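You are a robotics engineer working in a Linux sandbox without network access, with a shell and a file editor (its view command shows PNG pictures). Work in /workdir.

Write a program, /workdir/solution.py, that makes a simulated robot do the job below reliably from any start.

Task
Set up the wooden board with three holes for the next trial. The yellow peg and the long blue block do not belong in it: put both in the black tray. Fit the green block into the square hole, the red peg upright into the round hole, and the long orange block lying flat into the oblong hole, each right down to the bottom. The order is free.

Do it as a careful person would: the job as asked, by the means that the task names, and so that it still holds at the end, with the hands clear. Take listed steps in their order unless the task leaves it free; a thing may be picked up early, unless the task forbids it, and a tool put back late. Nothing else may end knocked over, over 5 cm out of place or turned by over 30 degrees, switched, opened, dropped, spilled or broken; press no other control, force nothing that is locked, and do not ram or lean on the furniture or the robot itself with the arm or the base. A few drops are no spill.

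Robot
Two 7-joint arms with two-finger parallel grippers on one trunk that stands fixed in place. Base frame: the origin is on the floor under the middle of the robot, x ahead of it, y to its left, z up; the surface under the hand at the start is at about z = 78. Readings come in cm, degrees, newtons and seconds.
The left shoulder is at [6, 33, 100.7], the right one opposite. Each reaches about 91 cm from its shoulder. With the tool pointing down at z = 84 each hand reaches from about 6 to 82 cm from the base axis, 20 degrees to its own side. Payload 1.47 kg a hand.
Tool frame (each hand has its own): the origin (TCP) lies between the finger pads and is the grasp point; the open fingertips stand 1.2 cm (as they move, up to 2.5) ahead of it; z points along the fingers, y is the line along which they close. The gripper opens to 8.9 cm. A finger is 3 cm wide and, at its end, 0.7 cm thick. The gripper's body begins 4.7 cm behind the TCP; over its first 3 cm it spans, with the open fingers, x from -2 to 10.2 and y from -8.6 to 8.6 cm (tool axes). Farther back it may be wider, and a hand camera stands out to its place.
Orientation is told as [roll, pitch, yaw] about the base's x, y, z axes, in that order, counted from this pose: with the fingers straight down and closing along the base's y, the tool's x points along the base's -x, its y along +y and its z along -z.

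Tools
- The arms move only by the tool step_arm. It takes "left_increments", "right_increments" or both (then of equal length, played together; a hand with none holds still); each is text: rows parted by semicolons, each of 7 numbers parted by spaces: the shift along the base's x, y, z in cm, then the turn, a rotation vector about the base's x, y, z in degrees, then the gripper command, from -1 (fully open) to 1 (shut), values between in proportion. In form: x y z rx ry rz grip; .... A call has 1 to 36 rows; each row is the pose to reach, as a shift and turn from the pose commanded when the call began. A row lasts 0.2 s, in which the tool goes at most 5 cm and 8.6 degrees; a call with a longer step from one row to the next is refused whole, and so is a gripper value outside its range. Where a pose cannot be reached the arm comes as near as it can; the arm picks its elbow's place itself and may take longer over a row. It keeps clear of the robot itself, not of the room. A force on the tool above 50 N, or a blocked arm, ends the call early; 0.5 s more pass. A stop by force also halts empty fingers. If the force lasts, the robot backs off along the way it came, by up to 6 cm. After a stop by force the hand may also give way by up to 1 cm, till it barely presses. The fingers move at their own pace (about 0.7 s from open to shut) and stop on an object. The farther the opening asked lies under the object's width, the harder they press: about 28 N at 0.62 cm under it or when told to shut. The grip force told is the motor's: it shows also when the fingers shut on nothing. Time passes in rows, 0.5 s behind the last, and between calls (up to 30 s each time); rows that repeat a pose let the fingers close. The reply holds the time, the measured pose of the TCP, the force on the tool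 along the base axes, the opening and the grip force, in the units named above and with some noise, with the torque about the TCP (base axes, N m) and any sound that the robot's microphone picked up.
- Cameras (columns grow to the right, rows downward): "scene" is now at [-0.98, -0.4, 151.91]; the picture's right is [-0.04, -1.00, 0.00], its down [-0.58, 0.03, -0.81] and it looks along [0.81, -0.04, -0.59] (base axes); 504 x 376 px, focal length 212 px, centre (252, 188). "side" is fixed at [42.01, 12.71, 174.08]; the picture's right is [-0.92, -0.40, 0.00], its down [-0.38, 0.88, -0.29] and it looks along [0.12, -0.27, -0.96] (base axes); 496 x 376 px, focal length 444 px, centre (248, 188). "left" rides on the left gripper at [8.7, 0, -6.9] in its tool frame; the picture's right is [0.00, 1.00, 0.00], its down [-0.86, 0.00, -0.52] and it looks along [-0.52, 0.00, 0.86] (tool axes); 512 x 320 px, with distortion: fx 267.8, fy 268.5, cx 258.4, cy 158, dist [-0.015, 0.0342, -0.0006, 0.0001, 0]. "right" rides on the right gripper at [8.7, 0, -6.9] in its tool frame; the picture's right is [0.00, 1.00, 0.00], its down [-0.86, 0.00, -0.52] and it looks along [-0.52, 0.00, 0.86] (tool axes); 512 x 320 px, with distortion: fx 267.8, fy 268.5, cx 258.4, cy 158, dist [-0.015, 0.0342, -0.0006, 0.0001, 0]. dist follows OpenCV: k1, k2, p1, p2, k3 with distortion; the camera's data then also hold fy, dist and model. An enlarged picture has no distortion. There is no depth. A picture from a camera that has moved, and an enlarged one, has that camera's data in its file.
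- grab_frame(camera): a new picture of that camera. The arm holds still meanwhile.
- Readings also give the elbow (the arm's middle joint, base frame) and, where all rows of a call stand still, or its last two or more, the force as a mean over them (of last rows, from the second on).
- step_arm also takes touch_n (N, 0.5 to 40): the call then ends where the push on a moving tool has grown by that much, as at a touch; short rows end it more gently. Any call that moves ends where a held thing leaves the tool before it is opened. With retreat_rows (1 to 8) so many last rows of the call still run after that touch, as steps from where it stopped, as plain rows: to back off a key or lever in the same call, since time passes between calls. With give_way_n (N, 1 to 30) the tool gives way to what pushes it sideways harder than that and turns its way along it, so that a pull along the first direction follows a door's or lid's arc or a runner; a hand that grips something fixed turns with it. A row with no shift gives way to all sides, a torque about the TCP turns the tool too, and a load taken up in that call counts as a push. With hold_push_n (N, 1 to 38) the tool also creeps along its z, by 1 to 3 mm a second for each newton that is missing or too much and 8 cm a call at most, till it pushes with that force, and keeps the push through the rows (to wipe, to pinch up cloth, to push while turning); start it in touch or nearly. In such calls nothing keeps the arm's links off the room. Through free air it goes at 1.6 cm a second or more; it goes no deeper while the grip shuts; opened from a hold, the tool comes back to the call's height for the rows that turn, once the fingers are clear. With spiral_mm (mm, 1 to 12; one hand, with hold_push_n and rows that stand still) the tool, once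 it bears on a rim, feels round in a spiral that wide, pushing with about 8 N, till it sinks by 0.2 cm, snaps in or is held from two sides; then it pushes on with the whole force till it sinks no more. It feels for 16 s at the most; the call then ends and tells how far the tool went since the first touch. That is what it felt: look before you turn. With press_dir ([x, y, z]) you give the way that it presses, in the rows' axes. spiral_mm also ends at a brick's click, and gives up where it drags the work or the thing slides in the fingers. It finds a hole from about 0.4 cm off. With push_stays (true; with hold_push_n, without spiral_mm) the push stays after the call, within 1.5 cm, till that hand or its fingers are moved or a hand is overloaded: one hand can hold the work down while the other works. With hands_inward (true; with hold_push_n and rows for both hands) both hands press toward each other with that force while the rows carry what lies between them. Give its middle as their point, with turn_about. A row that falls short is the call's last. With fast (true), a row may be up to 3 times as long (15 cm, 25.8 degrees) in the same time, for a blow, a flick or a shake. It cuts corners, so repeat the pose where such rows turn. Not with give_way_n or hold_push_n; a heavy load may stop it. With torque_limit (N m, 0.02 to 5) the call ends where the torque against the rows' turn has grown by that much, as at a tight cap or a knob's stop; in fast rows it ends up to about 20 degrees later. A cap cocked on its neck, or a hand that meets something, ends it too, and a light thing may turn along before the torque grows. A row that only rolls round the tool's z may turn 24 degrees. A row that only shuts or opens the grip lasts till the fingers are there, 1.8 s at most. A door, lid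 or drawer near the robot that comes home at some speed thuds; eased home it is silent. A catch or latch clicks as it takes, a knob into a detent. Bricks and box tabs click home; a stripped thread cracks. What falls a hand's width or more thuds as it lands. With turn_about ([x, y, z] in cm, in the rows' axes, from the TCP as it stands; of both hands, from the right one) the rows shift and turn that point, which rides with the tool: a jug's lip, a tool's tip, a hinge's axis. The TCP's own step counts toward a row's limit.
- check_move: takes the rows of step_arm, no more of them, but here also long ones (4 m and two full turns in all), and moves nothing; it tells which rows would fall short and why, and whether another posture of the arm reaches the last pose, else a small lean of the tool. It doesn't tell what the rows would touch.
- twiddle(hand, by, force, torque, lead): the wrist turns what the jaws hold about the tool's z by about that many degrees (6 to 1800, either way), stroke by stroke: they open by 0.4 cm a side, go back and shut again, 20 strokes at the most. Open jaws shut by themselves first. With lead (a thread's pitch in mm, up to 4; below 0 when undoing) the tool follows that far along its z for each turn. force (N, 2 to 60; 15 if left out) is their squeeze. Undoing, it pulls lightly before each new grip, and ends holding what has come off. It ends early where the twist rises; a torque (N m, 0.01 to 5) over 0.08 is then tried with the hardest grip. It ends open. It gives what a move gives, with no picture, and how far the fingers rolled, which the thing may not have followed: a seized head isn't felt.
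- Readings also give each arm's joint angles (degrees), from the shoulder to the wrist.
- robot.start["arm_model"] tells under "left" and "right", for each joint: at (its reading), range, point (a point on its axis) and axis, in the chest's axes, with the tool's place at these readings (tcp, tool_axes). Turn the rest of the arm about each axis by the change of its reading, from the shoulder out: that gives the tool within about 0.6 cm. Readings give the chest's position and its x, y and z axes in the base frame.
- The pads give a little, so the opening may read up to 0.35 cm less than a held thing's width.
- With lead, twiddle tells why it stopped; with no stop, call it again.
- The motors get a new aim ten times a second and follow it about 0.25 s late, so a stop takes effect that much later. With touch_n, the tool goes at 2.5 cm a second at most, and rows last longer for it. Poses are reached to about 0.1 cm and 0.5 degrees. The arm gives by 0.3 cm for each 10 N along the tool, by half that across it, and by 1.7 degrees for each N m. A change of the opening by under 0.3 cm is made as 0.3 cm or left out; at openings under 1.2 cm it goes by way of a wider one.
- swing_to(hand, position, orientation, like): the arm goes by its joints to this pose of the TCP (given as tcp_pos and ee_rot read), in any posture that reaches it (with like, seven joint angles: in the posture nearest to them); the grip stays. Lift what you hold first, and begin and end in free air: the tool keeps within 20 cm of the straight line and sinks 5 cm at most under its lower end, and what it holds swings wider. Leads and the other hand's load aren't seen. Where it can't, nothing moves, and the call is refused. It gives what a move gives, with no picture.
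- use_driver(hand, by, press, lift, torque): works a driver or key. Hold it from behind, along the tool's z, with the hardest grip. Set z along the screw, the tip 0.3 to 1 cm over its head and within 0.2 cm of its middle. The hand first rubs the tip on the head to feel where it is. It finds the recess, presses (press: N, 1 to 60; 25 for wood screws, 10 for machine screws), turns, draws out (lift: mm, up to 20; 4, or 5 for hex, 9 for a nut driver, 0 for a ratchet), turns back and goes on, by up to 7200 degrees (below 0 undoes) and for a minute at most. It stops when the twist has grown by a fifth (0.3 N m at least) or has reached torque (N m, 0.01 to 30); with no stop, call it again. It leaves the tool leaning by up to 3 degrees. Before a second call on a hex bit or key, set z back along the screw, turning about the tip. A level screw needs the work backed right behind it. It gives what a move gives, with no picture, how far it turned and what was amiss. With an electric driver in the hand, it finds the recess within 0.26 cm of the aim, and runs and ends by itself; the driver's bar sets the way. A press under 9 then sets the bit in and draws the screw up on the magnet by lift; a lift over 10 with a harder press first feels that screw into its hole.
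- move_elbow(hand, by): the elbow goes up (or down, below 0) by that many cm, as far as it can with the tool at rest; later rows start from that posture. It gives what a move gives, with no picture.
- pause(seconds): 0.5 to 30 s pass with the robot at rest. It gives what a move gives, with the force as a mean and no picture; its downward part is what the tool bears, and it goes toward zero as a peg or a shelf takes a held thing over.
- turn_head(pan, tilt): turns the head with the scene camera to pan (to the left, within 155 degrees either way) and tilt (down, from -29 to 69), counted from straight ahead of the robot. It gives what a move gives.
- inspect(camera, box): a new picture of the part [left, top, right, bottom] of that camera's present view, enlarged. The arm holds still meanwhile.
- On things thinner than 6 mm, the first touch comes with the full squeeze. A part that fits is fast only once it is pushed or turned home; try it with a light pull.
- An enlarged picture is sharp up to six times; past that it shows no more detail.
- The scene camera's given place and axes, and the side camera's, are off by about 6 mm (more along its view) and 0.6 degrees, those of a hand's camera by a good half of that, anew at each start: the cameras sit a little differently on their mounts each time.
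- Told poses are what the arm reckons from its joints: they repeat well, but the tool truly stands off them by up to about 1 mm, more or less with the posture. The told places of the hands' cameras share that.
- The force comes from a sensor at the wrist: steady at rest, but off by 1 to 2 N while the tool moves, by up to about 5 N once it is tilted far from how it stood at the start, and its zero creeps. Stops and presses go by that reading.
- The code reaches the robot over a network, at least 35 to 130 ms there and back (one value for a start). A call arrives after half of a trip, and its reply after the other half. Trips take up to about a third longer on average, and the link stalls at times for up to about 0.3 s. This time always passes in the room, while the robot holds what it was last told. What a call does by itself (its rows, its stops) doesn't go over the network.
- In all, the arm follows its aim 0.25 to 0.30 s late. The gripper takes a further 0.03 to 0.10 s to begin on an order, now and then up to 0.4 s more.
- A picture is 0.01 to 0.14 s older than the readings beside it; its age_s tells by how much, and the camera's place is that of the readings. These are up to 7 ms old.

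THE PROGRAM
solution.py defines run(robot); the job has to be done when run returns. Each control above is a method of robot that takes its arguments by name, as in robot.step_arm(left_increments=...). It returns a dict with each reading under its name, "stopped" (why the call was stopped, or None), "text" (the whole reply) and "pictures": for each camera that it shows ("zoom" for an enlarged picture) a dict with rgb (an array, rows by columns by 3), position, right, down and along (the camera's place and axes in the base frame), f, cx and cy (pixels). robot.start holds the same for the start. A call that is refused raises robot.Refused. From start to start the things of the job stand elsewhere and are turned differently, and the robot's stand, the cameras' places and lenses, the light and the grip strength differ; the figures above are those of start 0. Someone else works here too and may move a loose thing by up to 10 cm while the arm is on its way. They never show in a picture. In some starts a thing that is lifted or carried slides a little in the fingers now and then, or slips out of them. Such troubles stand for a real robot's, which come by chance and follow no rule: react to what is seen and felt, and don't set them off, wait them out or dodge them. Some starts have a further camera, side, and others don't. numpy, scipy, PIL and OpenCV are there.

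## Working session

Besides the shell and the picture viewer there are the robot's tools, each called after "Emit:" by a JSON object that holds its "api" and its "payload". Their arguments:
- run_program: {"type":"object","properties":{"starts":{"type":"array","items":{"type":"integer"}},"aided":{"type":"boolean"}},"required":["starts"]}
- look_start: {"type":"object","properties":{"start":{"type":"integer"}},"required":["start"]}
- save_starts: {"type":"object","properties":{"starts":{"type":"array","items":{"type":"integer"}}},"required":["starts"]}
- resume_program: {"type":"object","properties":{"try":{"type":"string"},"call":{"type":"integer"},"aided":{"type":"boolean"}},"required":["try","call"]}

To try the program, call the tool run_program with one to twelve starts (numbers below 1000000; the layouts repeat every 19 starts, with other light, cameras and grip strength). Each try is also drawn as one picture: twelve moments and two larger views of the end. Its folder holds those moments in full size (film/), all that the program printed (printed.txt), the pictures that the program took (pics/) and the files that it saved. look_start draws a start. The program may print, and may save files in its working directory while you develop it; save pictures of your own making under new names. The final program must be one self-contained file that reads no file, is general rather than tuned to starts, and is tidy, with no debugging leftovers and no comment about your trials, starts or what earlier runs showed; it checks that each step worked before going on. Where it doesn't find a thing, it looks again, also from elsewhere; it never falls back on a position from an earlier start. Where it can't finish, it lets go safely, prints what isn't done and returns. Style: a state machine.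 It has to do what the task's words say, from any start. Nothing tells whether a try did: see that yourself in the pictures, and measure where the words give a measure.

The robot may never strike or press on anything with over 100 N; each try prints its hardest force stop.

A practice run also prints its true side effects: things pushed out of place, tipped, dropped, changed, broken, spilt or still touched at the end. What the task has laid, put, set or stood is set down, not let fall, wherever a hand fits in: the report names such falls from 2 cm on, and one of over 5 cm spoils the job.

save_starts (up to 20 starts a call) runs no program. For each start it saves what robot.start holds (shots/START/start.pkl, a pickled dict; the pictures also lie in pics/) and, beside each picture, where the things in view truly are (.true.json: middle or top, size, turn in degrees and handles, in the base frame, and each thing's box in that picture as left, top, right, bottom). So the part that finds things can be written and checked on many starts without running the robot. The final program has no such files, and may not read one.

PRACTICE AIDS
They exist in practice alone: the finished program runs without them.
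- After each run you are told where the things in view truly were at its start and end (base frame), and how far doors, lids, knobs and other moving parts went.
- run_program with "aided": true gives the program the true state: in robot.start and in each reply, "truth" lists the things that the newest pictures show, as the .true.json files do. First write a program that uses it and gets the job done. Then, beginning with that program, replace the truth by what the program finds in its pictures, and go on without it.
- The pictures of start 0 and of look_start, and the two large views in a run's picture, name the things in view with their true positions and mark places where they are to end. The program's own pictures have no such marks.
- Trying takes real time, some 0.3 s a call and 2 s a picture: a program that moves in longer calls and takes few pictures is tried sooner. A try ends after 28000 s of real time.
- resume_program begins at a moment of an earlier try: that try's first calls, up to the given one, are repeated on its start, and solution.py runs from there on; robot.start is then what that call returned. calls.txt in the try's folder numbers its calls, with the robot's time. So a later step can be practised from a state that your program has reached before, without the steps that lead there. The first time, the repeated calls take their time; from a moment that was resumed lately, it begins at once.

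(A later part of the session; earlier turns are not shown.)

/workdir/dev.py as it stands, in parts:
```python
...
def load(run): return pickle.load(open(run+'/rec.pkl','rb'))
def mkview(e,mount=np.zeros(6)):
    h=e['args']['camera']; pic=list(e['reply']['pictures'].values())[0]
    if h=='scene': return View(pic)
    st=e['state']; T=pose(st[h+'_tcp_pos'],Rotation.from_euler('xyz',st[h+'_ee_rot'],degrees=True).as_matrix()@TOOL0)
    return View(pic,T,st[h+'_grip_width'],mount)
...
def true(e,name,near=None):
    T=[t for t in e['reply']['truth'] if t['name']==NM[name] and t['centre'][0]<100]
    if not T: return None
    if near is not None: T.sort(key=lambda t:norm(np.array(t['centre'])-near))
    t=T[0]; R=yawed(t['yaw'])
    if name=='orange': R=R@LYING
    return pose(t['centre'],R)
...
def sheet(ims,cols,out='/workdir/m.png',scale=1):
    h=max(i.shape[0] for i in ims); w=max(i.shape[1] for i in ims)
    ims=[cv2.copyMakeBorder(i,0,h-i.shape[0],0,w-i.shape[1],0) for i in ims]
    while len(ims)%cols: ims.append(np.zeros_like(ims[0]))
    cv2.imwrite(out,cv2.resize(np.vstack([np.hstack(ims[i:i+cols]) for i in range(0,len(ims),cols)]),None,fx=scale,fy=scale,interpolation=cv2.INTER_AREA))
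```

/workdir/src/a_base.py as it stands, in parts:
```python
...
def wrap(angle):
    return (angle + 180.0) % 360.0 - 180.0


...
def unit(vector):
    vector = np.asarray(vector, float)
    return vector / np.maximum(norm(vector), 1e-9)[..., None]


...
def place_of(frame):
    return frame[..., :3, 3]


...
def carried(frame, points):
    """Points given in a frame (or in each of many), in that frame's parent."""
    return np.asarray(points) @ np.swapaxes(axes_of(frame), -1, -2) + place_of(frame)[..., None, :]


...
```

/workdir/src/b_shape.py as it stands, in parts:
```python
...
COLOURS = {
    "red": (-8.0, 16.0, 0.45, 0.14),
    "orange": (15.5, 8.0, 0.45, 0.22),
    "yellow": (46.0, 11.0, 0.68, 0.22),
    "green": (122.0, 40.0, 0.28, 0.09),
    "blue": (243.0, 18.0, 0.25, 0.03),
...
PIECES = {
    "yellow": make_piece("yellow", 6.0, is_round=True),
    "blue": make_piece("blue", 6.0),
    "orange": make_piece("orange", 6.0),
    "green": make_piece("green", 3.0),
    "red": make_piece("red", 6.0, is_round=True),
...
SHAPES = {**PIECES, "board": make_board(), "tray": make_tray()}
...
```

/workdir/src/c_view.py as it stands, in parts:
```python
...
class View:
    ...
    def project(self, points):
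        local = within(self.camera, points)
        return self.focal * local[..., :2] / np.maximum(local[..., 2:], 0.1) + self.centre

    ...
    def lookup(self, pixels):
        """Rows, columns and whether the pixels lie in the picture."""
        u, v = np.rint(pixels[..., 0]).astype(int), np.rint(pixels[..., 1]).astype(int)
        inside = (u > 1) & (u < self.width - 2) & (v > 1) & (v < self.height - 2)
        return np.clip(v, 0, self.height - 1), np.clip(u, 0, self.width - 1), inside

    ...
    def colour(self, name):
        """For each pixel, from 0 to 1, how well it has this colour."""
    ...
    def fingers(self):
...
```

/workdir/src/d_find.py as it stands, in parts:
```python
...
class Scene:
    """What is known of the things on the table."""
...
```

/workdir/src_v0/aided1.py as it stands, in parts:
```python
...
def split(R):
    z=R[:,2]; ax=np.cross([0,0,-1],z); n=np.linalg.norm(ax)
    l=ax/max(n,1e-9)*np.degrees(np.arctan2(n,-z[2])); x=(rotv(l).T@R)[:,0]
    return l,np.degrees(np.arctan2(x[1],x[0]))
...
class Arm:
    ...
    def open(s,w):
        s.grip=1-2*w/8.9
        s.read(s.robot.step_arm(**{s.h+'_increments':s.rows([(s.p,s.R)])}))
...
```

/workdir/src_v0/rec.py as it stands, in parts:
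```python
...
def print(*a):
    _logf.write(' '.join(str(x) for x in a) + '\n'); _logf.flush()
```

Emit:
{"api": "run_program", "payload": {"starts": [0,7,10,18], "aided": true}}

```text
start 0: the program ran to its end; ended at 580 s after 332 calls; force stops 0; side effects: none; picture: runs/005_start0/film.png
truly, at the start (base frame, cm): round peg middle [53.4, 6.8, 81.8], turned 180.0 degrees; tray top [68.2, -5.1, 78.4], turned -172.0 degrees; long blue block middle [53.4, -5.3, 81.8], turned 180.0 degrees; green block middle [76.7, -41.3, 79.5], turned -46.0 degrees; square hole top [53.4, 6.8, 78.8], turned 180.0 degrees; round peg middle [66.4, 11.6, 81.0], turned 139.0 degrees; round hole top [53.4, 1.5, 78.8], turned 180.0 degrees; long orange block middle [58.1, -18.5, 79.5], turned -21.0 degrees; oblong hole top [53.4, -5.3, 78.8], turned 180.0 degrees; block scale tare button middle [49.9, 36.5, 79.9], slid to -0.0 (shut 0.0, open 0.2); fitting board middle [53.4, 0.0, 79.3], turned 180.0 degrees; long red block middle [63.6, -30.4, 79.5], turned 180.0 degrees; block scale middle [58.5, 42.0, 78.9], turned -90.0 degrees; long red block middle [63.6, -40.4, 79.5], turned -179.0 degrees; scale power button middle [49.9, 47.5, 80.1], slid to -0.0 (shut 0.0, open 0.2); sorting tray middle [68.2, -5.1, 79.6], turned -172.0 degrees
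truly, at the end (base frame, cm): round peg middle [64.6, -4.7, 81.4], turned 173.0 degrees; tray top [68.2, -5.1, 78.4], turned -172.0 degrees; long blue block middle [72.0, -5.5, 81.4], turned -172.0 degrees; green block middle [53.6, 6.9, 80.3], turned -90.0 degrees; square hole top [53.4, 6.8, 78.8], turned -180.0 degrees; round peg middle [53.6, 1.4, 81.8], turned 140.0 degrees; round hole top [53.4, 1.5, 78.8], turned -180.0 degrees; long orange block middle [53.5, -5.3, 80.3], turned 1.0 degrees; oblong hole top [53.4, -5.3, 78.8], turned -180.0 degrees; scale power button middle [49.9, 47.5, 80.1], slid to -0.0 (shut 0.0, open 0.2); block scale tare button middle [49.9, 36.5, 79.9], slid to -0.0 (shut 0.0, open 0.2); block scale middle [58.5, 42.0, 78.9], turned -90.0 degrees; long red block middle [63.6, -40.4, 79.5], turned -179.0 degrees
truly, parts that move: block scale tare button slides from 0 (shut) to 2 (open) mm: -0 at the start, -0 to -0 on the way, -0 at the end; scale power button slides from 0 (shut) to 2 (open) mm: -0 at the start, -0 to -0 on the way, -0 at the end; timer reset button slides from 0 (shut) to 3 (open) mm: -0 at the start, -0 to -0 on the way, -0 at the end; block box lid turns from 0 (shut) to 104 (open) degrees: -0 at the start, -0 to -0 on the way, -0 at the end
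All five pieces are in place.

start 7: the program ran to its end; ended at 612 s after 375 calls; force stops 0; side effects: none; picture: runs/005_start7/film.png
truly, at the start (base frame, cm): round peg middle [53.6, 11.8, 81.8], turned 180.0 degrees; tray top [68.2, -4.6, 78.4], turned -105.0 degrees; long blue block middle [53.6, -0.3, 81.8], turned 180.0 degrees; green block middle [69.1, -27.1, 79.5], turned -6.0 degrees; square hole top [53.6, 11.8, 78.8], turned 180.0 degrees; round peg middle [73.1, 17.4, 81.0], turned -128.0 degrees; round hole top [53.6, 6.5, 78.8], turned 180.0 degrees; long orange block middle [55.2, -23.1, 79.5], turned 164.0 degrees; oblong hole top [53.6, -0.3, 78.8], turned 180.0 degrees; fitting board middle [53.6, 5.0, 79.3], turned 180.0 degrees; long red block middle [63.8, -25.4, 79.5], turned 180.0 degrees; long red block middle [63.8, -35.4, 79.5], turned -179.0 degrees; sorting tray middle [68.2, -4.6, 79.6], turned -105.0 degrees; block scale tare button middle [49.9, 41.5, 79.9], slid to -0.0 (shut 0.0, open 0.2); purple block middle [73.8, -24.9, 79.5], turned 178.0 degrees; block scale middle [58.5, 47.0, 78.9], turned -90.0 degrees
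truly, at the end (base frame, cm): round peg middle [68.3, -1.0, 81.4], turned 177.0 degrees; tray top [68.2, -4.6, 78.4], turned -105.0 degrees; long blue block middle [66.4, -7.8, 81.4], turned -179.0 degrees; green block middle [53.6, 11.8, 80.3], turned 1.0 degrees; square hole top [53.6, 11.8, 78.8], turned 180.0 degrees; round peg middle [53.7, 6.4, 81.8], turned -129.0 degrees; round hole top [53.6, 6.5, 78.8], turned 180.0 degrees; long orange block middle [53.6, -0.2, 80.3], turned -179.0 degrees; oblong hole top [53.6, -0.3, 78.8], turned 180.0 degrees; block scale tare button middle [49.9, 41.5, 79.9], slid to -0.0 (shut 0.0, open 0.2); block scale middle [58.5, 47.0, 78.9], turned -90.0 degrees
truly, parts that move: block scale tare button slides from 0 (shut) to 2 (open) mm: -0 at the start, -0 to -0 on the way, -0 at the end; scale power button slides from 0 (shut) to 2 (open) mm: -0 at the start, -0 to -0 on the way, -0 at the end; block box lid turns from 0 (shut) to 104 (open) degrees: -0 at the start, -0 to -0 on the way, -0 at the end; timer reset button slides from 0 (shut) to 3 (open) mm: -0 at the start, -0 to -0 on the way, -0 at the end; timer stop button slides from 0 (shut) to 3 (open) mm: -0 at the start, -0 to -0 on the way, -0 at the end; timer start button slides from 0 (shut) to 3 (open) mm: -0 at the start, -0 to -0 on the way, -0 at the end; turntable platter turns from 0 (shut) to 360 (open) degrees: 0 at the start, 0 to 0 on the way, 0 at the end
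Not done: red peg into the round hole.

start 10: the program ran to its end; ended at 375 s after 215 calls; force stops 0; side effects: none; picture: runs/005_start10/film.png
truly, at the start (base frame, cm): round peg middle [55.0, -4.3, 81.8], turned 180.0 degrees; tray top [74.9, -3.7, 78.4], turned 146.0 degrees; long blue block middle [55.0, -16.4, 81.8], turned 180.0 degrees; green block middle [77.6, -48.4, 79.5], turned 26.0 degrees; square hole top [55.0, -4.3, 78.8], turned 180.0 degrees; round peg middle [72.2, 16.0, 81.0], turned 25.0 degrees; round hole top [55.0, -9.6, 78.8], turned 180.0 degrees; long orange block middle [58.4, -25.6, 79.5], turned -136.0 degrees; oblong hole top [55.0, -16.4, 78.8], turned 180.0 degrees; fitting board middle [55.0, -11.1, 79.3], turned 180.0 degrees; sorting tray middle [74.9, -3.7, 79.6], turned 146.0 degrees; long red block middle [65.2, -41.5, 79.5], turned 180.0 degrees; block scale tare button middle [54.9, 36.5, 79.9], slid to -0.0 (shut 0.0, open 0.2); long red block middle [65.2, -51.5, 79.5], turned -179.0 degrees; purple block middle [75.2, -41.0, 79.5], turned 178.0 degrees
truly, at the end (base frame, cm): round peg middle [71.4, -2.4, 81.4], turned 176.0 degrees; tray top [74.9, -3.7, 78.4], turned 146.0 degrees; long blue block middle [77.6, -6.5, 81.4], turned -169.0 degrees; green block middle [54.9, -4.4, 80.3], turned -1.0 degrees; square hole top [55.1, -4.4, 78.8], turned 180.0 degrees; round peg middle [55.1, -9.8, 81.8], turned 24.0 degrees; round hole top [55.1, -9.7, 78.8], turned 180.0 degrees; long orange block middle [55.1, -16.6, 80.3], turned 179.0 degrees; oblong hole top [55.0, -16.5, 78.8], turned 180.0 degrees; block scale tare button middle [54.9, 36.5, 79.9], slid to -0.0 (shut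 0.0, open 0.2); long red block middle [65.2, -51.5, 79.5], turned -179.0 degrees; block scale middle [63.5, 42.0, 78.9], turned -90.0 degrees; long red block middle [65.2, -41.5, 79.5], turned 180.0 degrees
truly, parts that move: block scale tare button slides from 0 (shut) to 2 (open) mm: -0 at the start, -0 to -0 on the way, -0 at the end; scale power button slides from 0 (shut) to 2 (open) mm: -0 at the start, -0 to -0 on the way, -0 at the end; block box lid turns from 0 (shut) to 104 (open) degrees: -0 at the start, -0 to -0 on the way, -0 at the end; turntable platter turns from 0 (shut) to 360 (open) degrees: 0 at the start, 0 to 0 on the way, 0 at the end
All five pieces are in place.

start 18: the program ran to its end; ended at 406 s after 241 calls; force stops 0; side effects: none; picture: runs/005_start18/film.png
truly, at the start (base frame, cm): round peg middle [60.0, 15.3, 81.8], turned 180.0 degrees; tray top [73.9, 12.0, 78.4], turned -91.0 degrees; long blue block middle [60.0, 3.2, 81.8], turned 180.0 degrees; green block middle [86.6, -29.3, 79.5], turned 107.0 degrees; square hole top [60.0, 15.3, 78.8], turned 180.0 degrees; round peg middle [80.9, 30.8, 81.0], turned 108.0 degrees; round hole top [60.0, 10.0, 78.8], turned 180.0 degrees; long orange block middle [68.2, -7.3, 79.5], turned -32.0 degrees; oblong hole top [60.0, 3.2, 78.8], turned 180.0 degrees; block scale tare button middle [59.9, 41.5, 79.9], slid to -0.0 (shut 0.0, open 0.2); block scale middle [68.5, 47.0, 78.9], turned -90.0 degrees; scale power button middle [59.9, 52.5, 80.1], slid to -0.0 (shut 0.0, open 0.2); fitting board middle [60.0, 8.5, 79.3], turned 180.0 degrees; sorting tray middle [73.9, 12.0, 79.6], turned -91.0 degrees; block box lid middle [89.8, 45.0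, 85.2], turned to -0.0 degrees (shut 0.0, open 104.0); block box middle [90.0, 45.0, 81.4], turned 180.0 degrees
truly, at the end (base frame, cm): round peg middle [73.2, 15.5, 81.4], turned 179.0 degrees; tray top [73.9, 12.0, 78.4], turned -91.0 degrees; long blue block middle [73.1, 8.5, 81.4], turned 179.0 degrees; green block middle [60.0, 15.2, 80.3], turned 88.0 degrees; square hole top [60.0, 15.3, 78.8], turned 180.0 degrees; round peg middle [59.9, 9.9, 81.8], turned 67.0 degrees; round hole top [60.0, 10.0, 78.8], turned 180.0 degrees; long orange block middle [60.0, 3.0, 80.3], turned 0.0 degrees; oblong hole top [60.0, 3.2, 78.8], turned 180.0 degrees; scale power button middle [59.9, 52.5, 80.1], slid to -0.0 (shut 0.0, open 0.2); block scale tare button middle [59.9, 41.5, 79.9], slid to -0.0 (shut 0.0, open 0.2); block scale middle [68.5, 47.0, 78.9], turned -90.0 degrees
truly, parts that move: block scale tare button slides from 0 (shut) to 2 (open) mm: -0 at the start, -0 to -0 on the way, -0 at the end; scale power button slides from 0 (shut) to 2 (open) mm: -0 at the start, -0 to -0 on the way, -0 at the end; block box lid turns from 0 (shut) to 104 (open) degrees: -0 at the start, -0 to -0 on the way, -0 at the end; timer reset button slides from 0 (shut) to 3 (open) mm: -0 at the start, -0 to -0 on the way, -0 at the end; timer stop button slides from 0 (shut) to 3 (open) mm: -0 at the start, -0 to -0 on the way, -0 at the end; timer start button slides from 0 (shut) to 3 (open) mm: -0 at the start, -0 to -0 on the way, -0 at the end
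All five pieces are in place.
```

```bash
cd /workdir && cut -c1-190 runs/005_start7/log.txt | head -150
```

```text
[0s #0 p0] survey board  
    lead yellow [54.37 11.55 80.3 ] yaw 104.4 zz 0.00 | err [ 0.77 -0.25 -1.5 ] dyaw 14.4 tilt 0 []
    lead blue [53.18 -0.74 81.8 ] yaw 0.1 zz 1.00 | err [-0.42 -0.44  0.  ] dyaw 0.1 tilt 0 []
    lead orange [ 54.93 -23.69  79.5 ] yaw 164.0 zz 0.00 | err [-0.27 -0.59  0.  ] dyaw 0.0 tilt 0 []
    lead green [ 69.38 -27.81  79.5 ] yaw -4.9 zz 1.00 | err [ 0.28 -0.71  0.  ] dyaw 1.1 tilt 0 []
    lead red [74.72 17.41 79.5 ] yaw 103.3 zz 0.00 | err [ 1.62  0.01 -1.5 ] dyaw -38.7 tilt 0 [array([ 64., -36.,  80.]), array([ 64., -26.,  80.])]
    lead board [53.23  4.54 79.3 ] yaw -179.7 zz 1.00 [array([76., 44., 79.])]
    lead tray [67.92 -5.05 79.6 ] yaw 75.2 zz 1.00 [array([97., 24., 80.])]
    cpu 20.57
[11s #8 p3] calibrate board left 
    find board 0.79 [53.76  5.28 79.3 ] yaw 179.7 zz 1.00 | err [0.16 0.28 0.  ] dyaw -0.3 tilt 0
    calibrate [-0.04  0.02 -0.43  0.37  0.24  0.21] misfit 0.027 [0.8  0.9  0.96 0.77]
    board [53.58  5.03 79.37] yaw 179.7 zz 1.00 | err [-0.02  0.03  0.07] dyaw -0.3 tilt 0
[48s #22 p8] check tray left 
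    find tray 0.88 [68.15 -4.59 79.67] yaw 74.9 zz 1.00 | err [-0.05  0.01  0.07] dyaw -0.1 tilt 0
    find yellow None
    find blue None
    done []
[56s #28 p10] locate yellow left 
    find yellow 0.82 [53.59 11.83 81.87] yaw 0.0 zz 1.00 | err [-0.01  0.03  0.07] dyaw 0.0 tilt 0
    done []
[64s #34 p12] grasp yellow left 
    plan_grasp 1.73 tray pitch 8 twist -6 stretch 41.6 grip [-0.19  0.    2.78]
    track 0.81 shift [-0.05 -0.03  0.  ] [53.55 11.81 81.87] yaw 144.0 zz 1.00 | err [-0.05  0.01  0.07] dyaw -36.0 tilt 0
[78s #42 p13] carry yellow left tray
    hover tray at [67.98 -0.72 88.45] goal [67.96 -0.76 84.25] pitch 8 twist -2 stretch 60.0 w 2.96
[82s #43 p13] align yellow left 
    find_held 0.82 slid [-0.22 -0.12  0.31] [ 0.    1.5  -0.01] [68.06 -0.62 85.34] yaw 149.9 zz 1.00 | err [-0.24  0.08 -0.06] dyaw -28.1 tilt 0
    agreement_both_ways 0.82 shift [-0.05 -0.04  0.  ] [68.1  -4.63 79.67] yaw 74.7 zz 1.00 | err [-0.1  -0.03  0.07] dyaw -0.3 tilt 0
[83s #45 p14] lower yellow left tray
    stop#46 stopped in row 18 (left hand): the force on the to [68.13, -1.09, 84.73] [0.2, -0.3, 0.9]
    shortfall 0.14 xy [ 0.05 -0.07]
[88s #46 p14] release yellow left 
[91s #49 p14] check tray left 
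    find tray 0.80 [68.14 -4.6  79.67] yaw 74.8 zz 1.00 | err [-0.06 -0.    0.07] dyaw -0.2 tilt 0
    find yellow 0.87 [68.26 -1.01 81.47] yaw 0.0 zz 1.00 | err [-0.04 -0.01  0.07] dyaw 3.0 tilt 0
    find blue None
    done ['yellow']
[103s #56 p16] calibrate board right 
    find board 0.83 [54.03  4.85 79.37] yaw -179.9 zz 1.00 | err [ 0.43 -0.15  0.07] dyaw 0.1 tilt 0
    calibrate [ 0.31  0.36  0.25  0.01 -0.06 -0.11] misfit 0.027 [0.82 0.86 0.96 0.82]
    board [53.57  5.06 79.35] yaw -179.7 zz 1.00 | err [-0.03  0.06  0.05] dyaw 0.3 tilt 0
[119s #70 p21] locate blue right 
    find blue 0.65 [53.57 -0.25 81.85] yaw -1.9 zz 1.00 | err [-0.03  0.05  0.05] dyaw -1.9 tilt 0
    done ['yellow']
[127s #76 p23] grasp blue right 
    plan_grasp 1.55 tray pitch 0 twist -36 stretch 50.9 grip [0.   0.   2.79]
    track 0.89 shift [0.06 0.01 0.  ] [53.63 -0.23 81.85] yaw 179.9 zz 1.00 | err [0.03 0.07 0.05] dyaw -0.1 tilt 0
[139s #84 p24] carry blue right tray
    hover tray at [66.21 -7.81 88.43] goal [66.23 -7.82 84.27] pitch 0 twist -23 stretch 58.3 w 2.99
[142s #85 p24] align blue right 
    find_held 0.80 slid [-0.13 -0.08  0.14] [ 0.04  0.5  -0.1 ] [66.07 -7.73 85.5 ] yaw 179.7 zz 1.00 | err [-0.13  0.07 -0.1 ] dyaw -0.3 tilt 0
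    agreement_both_ways 0.91 shift [0.05 0.09 0.  ] [68.19 -4.52 79.67] yaw 75.3 zz 1.00 | err [-0.01  0.08  0.07] dyaw 0.3 tilt 0
[144s #87 p25] lower blue right tray
    stop#88 stopped in row 20 (right hand): the force on the t [66.48, -7.78, 84.33] [0.3, -0.3, 0.2]
    shortfall -0.08 xy [0.01 0.04]
[149s #88 p25] release blue right 
[152s #91 p25] check tray right 
    find tray 0.75 [68.14 -4.52 79.65] yaw 75.4 zz 1.00 | err [-0.06  0.08  0.05] dyaw 0.4 tilt 0
    find yellow 0.88 [68.24 -0.91 81.45] yaw 0.0 zz 1.00 | err [-0.06  0.09  0.05] dyaw 3.0 tilt 0
    find blue 0.74 [66.43 -7.73 81.45] yaw -0.5 zz 1.00 | err [0.03 0.07 0.05] dyaw -1.5 tilt 0
    done ['blue', 'yellow']
[158s #97 p27] locate orange right 
    find orange 0.80 [ 55.16 -23.01  79.55] yaw 163.8 zz 0.00 | err [-0.04  0.09  0.05] dyaw -0.2 tilt 0
    done ['blue', 'yellow']
[169s #103 p29] grasp orange right 
    plan_grasp 1.87 board pitch 0 twist 62 stretch 42.9 grip [ 0.   -0.    2.19]
    track 0.86 shift [-0.   -0.01  0.  ] [ 55.15 -23.02  79.55] yaw -150.8 zz 0.00 | err [-0.05  0.08  0.05] dyaw -44.8 tilt 0
[184s #111 p30] carry orange right board
    hover board at [53.62 -0.2  86.3 ] goal [53.59 -0.24 82.54] pitch 0 twist 56 stretch 50.6 w 2.99
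[187s #112 p30] align orange right 
    find_held 0.79 slid [-0.09 -0.06  0.07] [ 0.01 -0.47 -0.22] [53.55 -0.29 84.04] yaw 69.7 zz -0.01 | err [-0.05  0.01 -0.06] dyaw -20.3 tilt 0
    agreement_both_ways 0.65 shift [-0.07  0.05  0.  ] [53.5   5.11 79.35] yaw -179.7 zz 1.00 | err [-0.1   0.11  0.05] dyaw 0.3 tilt 0
[189s #114 p31] lower orange right board
    stop#115 stopped in row 15 (right hand): the force on the t [53.6, -0.18, 83.07] [0.1, 0.1, 0.2]
    shortfall 0.46 xy [ 0.01 -0.06]
[192s #115 p31] release orange right 
[196s #118 p31] check board right 
    find board 0.86 [53.58  5.06 79.35] yaw -179.6 zz 1.00 | err [-0.02  0.06  0.05] dyaw 0.4 tilt 0
    find orange 0.85 [53.65 -0.11 80.35] yaw -0.6 zz 0.00 | err [0.05 0.09 0.05] dyaw -1.6 tilt 0
    find green None
    find red None
    done ['blue', 'orange', 'yellow']
[201s #124 p33] locate green right 
    find green 0.78 [ 69.05 -27.05  79.55] yaw 82.6 zz 1.00 | err [-0.05  0.05  0.05] dyaw -1.4 tilt 0
    done ['blue', 'orange', 'yellow']
[211s #130 p35] grasp green right 
    plan_grasp 4.85 board pitch 24 twist -13 stretch 45.5 grip [0.   0.   2.89]
    track 0.89 shift [-0.04  0.02  0.  ] [ 69.02 -27.03  79.55] yaw 174.0 zz 1.00 | err [-0.08  0.07  0.05] dyaw 0.0 tilt 0
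[225s #138 p36] carry green right board
    hover board at [52.39 11.84 86.84] goal [52.36 11.86 82.99] pitch 24 twist -44 stretch 50.4 w 2.99
[230s #139 p36] align green right 
    find_held 0.86 slid [ 0.11 -0.1   0.14] [-0.02 -0.37 -0.15] [53.72 11.96 84.11] yaw -179.5 zz 1.00 | err [-0.08  0.06  0.01] dyaw 0.5 tilt 0
    agreement_both_ways 0.94 shift [ 0.   -0.01  0.  ] [53.58  5.06 79.35] yaw -179.7 zz 1.00 | err [-0.02  0.06  0.05] dyaw 0.3 tilt 0
[232s #141 p37] lower green right board
    stop#142 stopped in row 16 (right hand): the force on the t [52.21, 11.78, 83.47] [-0.5, -0.4, 0.3]
    shortfall 0.41 xy [0.01 0.03]
[236s #142 p37] release green right 
[239s #145 p37] check board right 
    find board 0.82 [53.58  5.05 79.35] yaw -179.6 zz 1.00 | err [-0.02  0.05  0.05] dyaw 0.4 tilt 0
    find orange 0.88 [53.44 -0.21 80.09] yaw 1.0 zz -0.00 | err [-0.16 -0.01 -0.21] dyaw -0.0 tilt 0
    find green 0.83 [53.63 11.88 80.35] yaw -0.2 zz 1.00 | err [0.03 0.08 0.05] dyaw -1.2 tilt 0
    find red None
    done ['blue', 'green', 'orange', 'yellow']
[251s #152 p39] locate red left 
    find red 0.57 [73.02 17.34 81.05] yaw 0.0 zz 1.00 | err [-0.08 -0.06  0.05] dyaw 38.0 tilt 0
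    done ['blue', 'green', 'orange', 'yellow']
[256s #157 p41] grasp red left 
    plan_grasp 1.24 board pitch 8 twist -17 stretch 58.2 grip [-0.19  0.    2.78]
    track 0.67 shift [0.03 0.04 0.  ] [73.06 17.38 81.05] yaw 144.0 zz 1.00 | err [-0.04 -0.02  0.05] dyaw 2.0 tilt 0
[270s #165 p42] carry red left board
    hover board at [53.38  6.63 88.41] goal [53.4   6.65 84.62] pitch 8 twist -1 stretch 43.9 w 2.96
[273s #166 p42] align red left 
    find_held 0.55 slid [-0.28 -0.07  0.68] [-0.05  1.06 -0.03] [53.41  6.7  84.92] yaw 150.2 zz 1.00 | err [-0.29  0.1  -0.08] dyaw 8.2 tilt 1
    agreement_both_ways 0.86 shift [-0.08 -0.08  0.  ] [53.5   4.98 79.35] yaw 179.7 zz 1.00 | err [-0.1  -0.02  0.05] dyaw -0.3 tilt 0
[275s #168 p43] lower red left board
    stop#169 stopped in row 15 (left hand): the force on the to [53.55, 6.35, 85.2] [0.3, 0.2, 1.0]
    shortfall -0.14 xy [ 0.03 -0.03]
[278s #169 p43] release red left 
[282s #172 p43] check board left 
    find board 0.77 [53.61  5.01 79.35] yaw 179.7 zz 1.00 | err [0.01 0.01 0.05] dyaw -0.3 tilt 0
    find orange 0.88 [53.58 -0.22 80.35] yaw 0.5 zz 0.00 | err [-0.02 -0.02  0.05] dyaw -0.5 tilt 0
    find green 0.67 [53.65 11.81 80.35] yaw 0.2 zz 1.00 | err [0.05 0.01 0.05] dyaw -0.8 tilt 0
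    search_tilted [0.1, 0.08, 0.09, 0.09, 0.06, 0.04]
    find red None
    done ['blue', 'green', 'orange', 'yellow']
[288s #178 p45] locate red left 
    search_tilted [0.09, 0.1, 0.1, 0.1, 0.07]
    find red None
    done ['blue', 'green', 'orange', 'yellow']
[297s #184 p47] survey red left 
    lead yellow [68.24 -0.91 81.45] yaw 0.0 zz 1.00 | err [-0.06  0.09  0.05] dyaw 3.0 tilt 0 []
    lead blue [66.43 -7.73 81.45] yaw -0.5 zz 1.00 | err [0.03 0.07 0.05] dyaw -1.5 tilt 0 []
    lead orange [53.58 -0.22 80.35] yaw 0.5 zz 0.00 | err [-0.02 -0.02  0.05] dyaw -0.5 tilt 0 []
    lead green [53.65 11.81 80.35] yaw 0.2 zz 1.00 | err [0.05 0.01 0.05] dyaw -0.8 tilt 0 []
    lead red [53.3   6.03 81.85] yaw 0.0 zz 1.00 | err [-0.4  -0.37  0.05] dyaw 39.0 tilt 0 [array([ 64., -36.,  80.]), array([ 63., -26.,  80.])]
    lead board [53.61  5.01 79.35] yaw 179.7 zz 1.00 []
    lead tray [68.14 -4.52 79.65] yaw 75.4 zz 1.00 []
[306s #191 p50] locate red left 
    search_tilted [0.12, 0.08, 0.09, 0.03, 0.08, 0.09]
    find red None
    done ['blue', 'green', 'orange', 'yellow']
[322s #197 p52] locate red right 
    search_tilted [0.44, 0.42, 0.42, 0.34, 0.35, 0.42]
    find red None
    done ['blue', 'green', 'orange', 'yellow']
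    cpu 6.73
[330s #203 p54] locate red right 
    search_tilted [0.4, 0.41, 0.42, 0.41, 0.43, 0.35]
    find red None
```

```bash
cd /workdir && cat >> dev.py <<'E'
def rview(e): return mkview(e,e['mount'] if e['mount'] is not None else np.zeros(6))
def rgb(e): return list(e['reply']['pictures'].values())[0]['rgb']
def scene_of(e):
    s=Scene(); s.known=dict(e['known']); s.table_z=e['table_z']; return s
E
python - <<'E'
from dev import *
L=load('runs/005_start7'); ims=[]
for k in (39,42,43):
    e=L[k]; v=rview(e)
    ims+= [np.ascontiguousarray(rgb(e)[...,::-1]), np.uint8(np.dstack([v.colour('red'),v.colour('orange'),v.colour('wood')])*255)]
    T=true(e,'red',np.array([73,17,81]) if k==39 else np.array([53.6,6.5,82]))
    p=v.project(carried(T,SHAPES['red'].skin[:,:3])); vv,uu,ins=v.lookup(p)
    print(k,np.percentile(np.c_[wrap(v.hsv[vv,uu,0]),v.hsv[vv,uu,1:]],[5,25,50,75,95],axis=0).T)
sheet(ims,2)
E
for s in 0 10 18; do echo == $s; grep -E "find (red|orange|green|blue|yellow) |EXC|stop#|REFUSED|check_move|give_way|refind" runs/005_start$s/log.txt | cut -c1-24 | tr '\n' ';' | sed 's/  */ /g' | cut -c1-900; echo; done
```

```text
39 [[-134.47  -27.82  -13.12    3.7     4.3 ]
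 [   0.3     0.64    0.8     0.88    0.9 ]
 [   0.41    0.55    0.66    0.74    0.77]]
42 [[-3.59  2.73  4.59 10.27 25.49]
 [ 0.69  0.88  0.95  0.97  0.99]
 [ 0.24  0.43  0.56  0.62  0.67]]
43 [[ 3.81  4.5  10.45 17.69 36.42]
 [ 0.56  0.74  0.89  0.93  0.99]
 [ 0.37  0.5   0.66  0.7   0.73]]
== 0
 find yellow None; find blue None; find yellow 0.79 [53; stop#46 stopped in r; find yellow 0.82 [64; find blue None; find blue 0.76 [53.3; stop#88 stopped in r; find yellow 0.86 [64; find blue 0.73 [72.0; find orange 0.68 [ 5; stop#115 stopped in ; find orange 0.89 [53; find green None; find red None; find green 0.70 [ 76; stop#141 stopped in ; find orange 0.90 [53; find green 0.86 [53.; find red None; find red None; find red 0.60 [66.44; stop#174 stopped in ; find orange 0.87 [53; find green 0.64 [53.; find red None; find red None; find red None; find red None; find red None; find red None; find red None; find red None; find red None; find red None; find red None; find red None; find red None; find red None; find red None; find red None; find red None; find red 0.48 [ 63.5; find red None; find red 0.41 [53.47; find yellow 0.88 [64; find blue 0.73 [72.0;

== 10
 find yellow None; find blue None; find yellow 0.83 [55; stop#46 stopped in r; find yellow 0.91 [71; find blue None; find blue 0.44 [ 54.; stop#73 stopped in r; find yellow 0.91 [71; find blue 0.72 [77.5; find orange 0.87 [ 5; stop#100 stopped in ; find orange 0.87 [ 5; find green None; find red None; find green 0.74 [ 77; stop#126 stopped in ; find orange 0.87 [ 5; find green 0.86 [54.; find red None; find red 0.63 [72.22; stop#168 stopped in ; find orange 0.89 [ 5; find green 0.75 [55.; find red None; find red None; find red None; find red None; find red 0.35 [55.1 ; find yellow 0.89 [71; find blue 0.72 [77.5;

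== 18
 find yellow None; find blue None; find yellow 0.86 [59; stop#46 stopped in r; find yellow 0.89 [73; find blue None; find blue 0.65 [59.9; stop#73 stopped in r; find yellow 0.88 [73; find blue 0.78 [73.0; find orange 0.80 [68; stop#115 stopped in ; find orange 0.87 [60; find green None; find red None; find green 0.74 [ 86; stop#141 stopped in ; find orange 0.88 [60; find green 0.87 [60.; find red None; find red 0.47 [80.86; stop#170 stopped in ; find orange 0.87 [59; find green 0.87 [59.; find red None; find red 0.49 [54.53; find red 0.57 [54.56; give_way moved; find red 0.60 [54.55; give_way moved; find red 0.58 [54.56; stop#225 stopped in ; find orange 0.88 [59; find green 0.74 [59.; find red 0.38 [59.87; find yellow 0.88 [73; find blue 0.76 [73.0;
```

View /workdir/m.png

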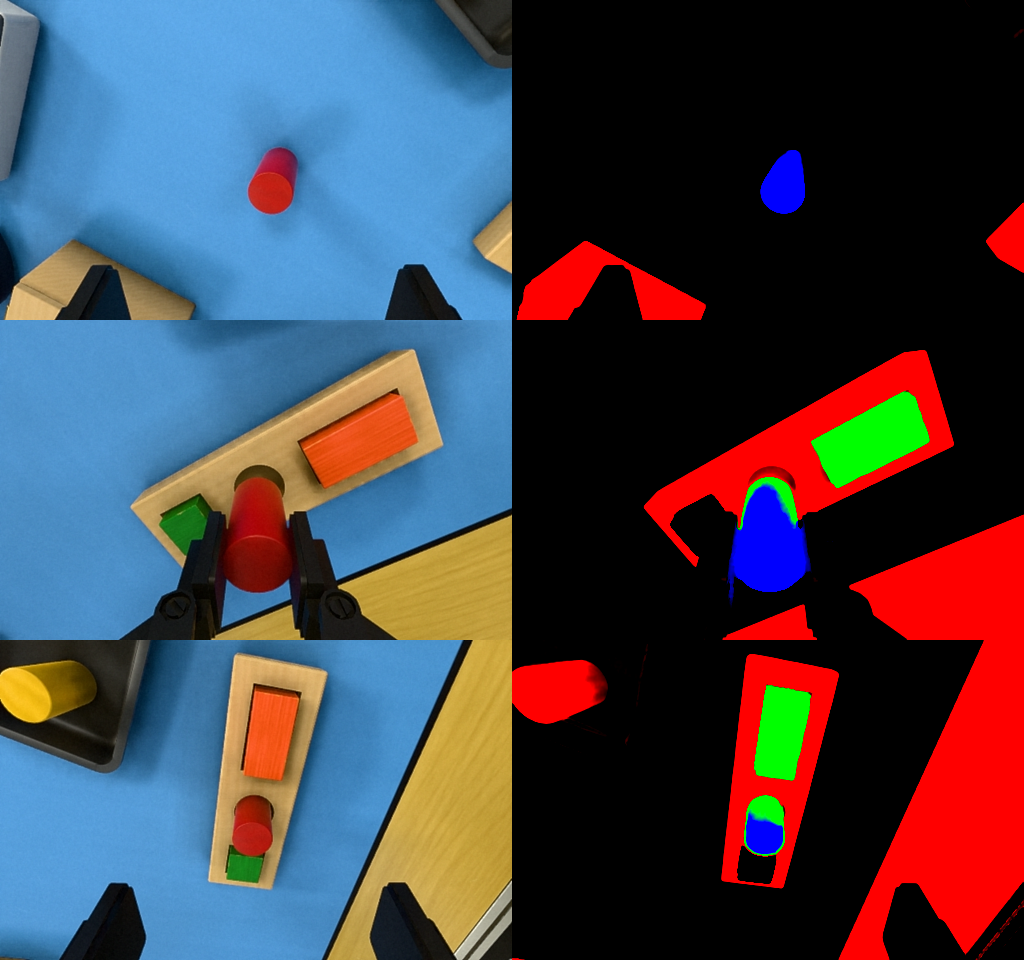

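```bash
cd /workdir && grep -n -A42 "locate red" runs/005_start18/log.txt | sed -n 1,62p | cut -c1-175; cat > t8.py <<'E'
from dev import *
acc=collections.defaultdict(list)
for run in sorted(glob.glob('runs/00[345]*')):
    L=load(run); M=pickle.load(open('mounts.pkl','rb'))
    for e in L:
        h=e['args']['camera']; t=e['tag'].split()
        if h=='scene' or t[0] not in('locate','grasp','align','find','pre','over','check') or t[1] not in PIECES: continue
        v=rview(e) if 'mount' in e else mkview(e,M[run,h]); name=t[1]; sh=SHAPES[name]
        T=true(e,name,place_of(v.tool)+v.tool[:3,2]*8)
        if T is None: continue
        P=carried(T,sh.skin[:,:3]); N=sh.skin[:,3:]@T[:3,:3].T; face=(unit(place_of(v.camera)-P)*N).sum(1)
        vv,uu,ins=v.lookup(v.project(P)); ok=ins&(face>.12)&~v.fingers()[vv,uu]&(P[:,2]>80.8 if T[2,3]>80 else P[:,2]>78.5)
        d=np.c_[wrap(v.hsv[vv,uu,0]-COLOURS[name][0])+COLOURS[name][0],v.hsv[vv,uu,1:],v.colour(name)[vv,uu]]
        if ok.sum() and np.median(abs(d[ok,0]-COLOURS[name][0]))<32:
            acc[name,'top'].append(d[ok&(face>.65)]); acc[name,'side'].append(d[ok&(face<=.65)])
for k,d in acc.items():
    d=np.vstack(d); print(k,len(d),'hue',np.percentile(d[:,0],[2,10,50,90,98]).round(),'sat',np.percentile(d[:,1],[2,10,50]),'val',np.percentile(d[:,2],[2,10,50,98]),'match',d[:,3].mean().round(2))
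E
python t8.py
```

```text
105:[262s #151 p39] locate red left 
106-    search_tilted [0.47, 0.46, 0.47, 0.47, 0.46, 0.44]
107-    find red 0.47 [80.86 30.68 80.99] yaw 0.0 zz 1.00 | err [-0.04 -0.12 -0.01] dyaw -18.0 tilt 0
108-    done ['blue', 'green', 'orange', 'yellow']
109-[268s #156 p41] grasp red left 
110-    plan_grasp 1.98 board pitch 16 twist 2 stretch 60.6 grip [-0.39  0.    2.74]
111-    track 0.53 shift [-0.04 -0.03  0.  ] [80.82 30.65 80.99] yaw -174.0 zz 1.00 | err [-0.08 -0.15 -0.01] dyaw -12.0 tilt 0
112-[282s #164 p42] carry red left board
113-    hover board at [59.71  9.92 88.23] goal [59.73  9.92 84.53] pitch 16 twist 23 stretch 45.3 w 2.99
114-[286s #165 p42] align red left 
115-    find_held 0.62 slid [-0.8   0.11  0.15] [-0.12 -9.83 -0.28] [59.36  9.81 85.13] yaw -179.5 zz 0.98 | err [-0.84 -0.09 -0.37] dyaw -17.5 tilt 0
116-    agreement_both_ways 0.80 shift [-0.2  -0.06  0.  ] [59.91  8.36 79.29] yaw 179.8 zz 1.00 | err [-0.09 -0.14 -0.01] dyaw -0.2 tilt 0
117-    hover board at [59.74  9.91 88.96] goal [59.72  9.96 84.91] pitch 26 twist 23 stretch 41.9 w 2.99
118-[288s #167 p43] align red left 
119-    find_held 0.62 slid [-0.07 -0.08  0.15] [-0.07  0.04 -0.2 ] [59.96  9.91 85.68] yaw 180.0 zz 1.00 | err [-0.84 -0.09 -0.52] dyaw -17.0 tilt 10
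120-    agreement_both_ways 0.70 shift [0.   0.01 0.  ] [59.91  8.38 79.29] yaw 179.8 zz 1.00 | err [-0.09 -0.12 -0.01] dyaw -0.2 tilt 0
121-[290s #169 p44] lower red left board
122-    stop#170 stopped in row 13 (left hand): the force on the to [59.68, 9.95, 86.28] [0.0, 0.0, 0.3]
123-    shortfall 1.21 xy [-0.04  0.07]
124-[293s #170 p44] release red left 
125-[296s #173 p44] check board left 
126-    find board 0.79 [59.96  8.39 79.29] yaw 179.8 zz 1.00 | err [-0.04 -0.11 -0.01] dyaw -0.2 tilt 0
127-    find orange 0.87 [59.96  2.85 80.29] yaw -0.1 zz 0.00 | err [-0.04 -0.15 -0.01] dyaw -0.1 tilt 0
128-    find green 0.87 [59.96 15.1  80.29] yaw -3.1 zz 1.00 | err [-0.04 -0.1  -0.01] dyaw -1.1 tilt 0
129-    find red None
130-    done ['blue', 'green', 'orange', 'yellow']
131:[303s #179 p46] locate red left 
132-    search_tilted [0.49, 0.49, 0.49, 0.49, 0.49, 0.22]
133-    find red 0.49 [54.53  9.45 80.94] yaw 1.0 zz 0.57 | err [-0.07 -0.05  0.04] dyaw 10.0 tilt 124
134-    done ['blue', 'green', 'orange', 'yellow']
135:[312s #185 p48] locate red left 
136-    search_tilted [0.57, 0.57, 0.57, 0.57, 0.57, 0.56]
137-    find red 0.57 [54.56  9.4  81.  ] yaw 1.0 zz 0.58 | err [-0.04 -0.1   0.1 ] dyaw 10.0 tilt 124
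138-    done ['blue', 'green', 'orange', 'yellow']
139-[320s #191 p50] grasp red left 
140-    plan_grasp 1.84 board pitch -15 twist 20 stretch 53.5 grip [-0.    0.    1.39]
141-    track 0.35 shift [-0.   -0.01  0.  ] [54.56  9.4  81.  ] yaw 174.1 zz 0.58 | err [-0.04 -0.1   0.1 ] dyaw 3.1 tilt 124
142-    give_way moved
143:[328s #196 p51] locate red left 
144-    search_tilted [0.58, 0.58, 0.6, 0.6, 0.6, 0.6]
145-    find red 0.60 [54.55  9.42 80.94] yaw 1.0 zz 0.57 | err [-0.05 -0.08  0.04] dyaw 10.0 tilt 124
146-    done ['blue', 'green', 'orange', 'yellow']
147-[335s #202 p53] grasp red left 
148-    plan_grasp 1.79 board pitch -15 twist 20 stretch 53.5 grip [-0.    0.    1.39]
149-    track 0.34 shift [-0.01 -0.03  0.  ] [54.53  9.4  80.94] yaw 174.1 zz 0.57 | err [-0.07 -0.1   0.04] dyaw 3.1 tilt 124
150-    give_way moved
151:[344s #207 p54] locate red left 
152-    search_tilted [0.58, 0.58, 0.58, 0.58, 0.58, 0.57]
153-    find red 0.58 [54.56  9.43 80.93] yaw -16.4 zz 0.57 | err [-0.04 -0.07  0.03] dyaw -7.4 tilt 124
154-    done ['blue', 'green', 'orange', 'yellow']
155-[351s #213 p56] grasp red left 
156-    plan_grasp 1.82 board pitch -15 twist 20 stretch 53.5 grip [-0.    0.    1.39]
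157-    track 0.35 shift [-0.03 -0.04  0.  ] [54.53  9.4  80.93] yaw 174.1 zz 0.57 | err [-0.07 -0.1   0.03] dyaw 3.1 tilt 124
158-[368s #221 p57] carry red left board
159-    hover board at [59.09 10.09 86.84] goal [59.1  10.12 82.86] pitch 40 twist 8 stretch 36.4 w 2.97
160-[371s #222 p57] align red left 
161-    find_held 0.85 slid [ 0.03 -0.02  0.12] [-0.01 -0.03 -0.02] [60.05  9.85 85.7 ] yaw 164.9 zz 1.00 | err [-0.05 -0.05 -0.  ] dyaw 7.9 tilt 179
162-    agreement_both_ways 0.87 shift [-0.03 -0.    0.  ] [59.93  8.39 79.29] yaw 179.9 zz 1.00 | err [-0.07 -0.11 -0.01] dyaw -0.1 tilt 0
163-[373s #224 p58] lower red left board
164-    stop#225 stopped in row 15 (left hand): the force on the to [59.03, 10.06, 83.51] [0.4, -0.4, -0.1]
165-    shortfall 0.57 xy [ 0.06 -0.07]
166-[377s #225 p58] release red left 
('yellow', 'top') 341 hue [41. 42. 44. 46. 47.] sat [0.78 0.85 0.95] val [0.41 0.64 0.85 1.  ] match 1.0
('yellow', 'side') 951 hue [39. 41. 43. 46. 47.] sat [0.71 0.84 0.97] val [0.31 0.48 0.69 1.  ] match 0.98
('blue', 'top') 360 hue [234. 237. 242. 246. 250.] sat [0.57 0.65 0.83] val [0.1  0.18 0.3  0.42] match 0.99
('blue', 'side') 735 hue [231. 233. 248. 264. 279.] sat [0.59 0.72 0.92] val [0.1  0.14 0.25 0.44] match 0.86
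('orange', 'top') 843 hue [12. 13. 16. 18. 18.] sat [0.75 0.79 0.9 ] val [0.49 0.64 0.95 1.  ] match 1.0
('orange', 'side') 528 hue [-6.  6. 14. 18. 19.] sat [0.52 0.75 0.9 ] val [0.39 0.46 0.68 1.  ] match 0.85
('green', 'top') 389 hue [115. 117. 122. 127. 129.] sat [0.7  0.77 0.87] val [0.21 0.29 0.48 0.63] match 1.0
('green', 'side') 346 hue [ 98. 112. 145. 167. 190.] sat [0.65 0.72 0.9 ] val [0.18 0.23 0.38 0.53] match 0.84
('red', 'top') 700 hue [-151.    1.    4.    6.   40.] sat [0.67 0.8  0.93] val [0.37 0.47 0.62 0.81] match 0.88
('red', 'side') 1643 hue [-41. -18.   5.  17.  23.] sat [0.57 0.78 0.94] val [0.29 0.37 0.53 0.76] match 0.54
```

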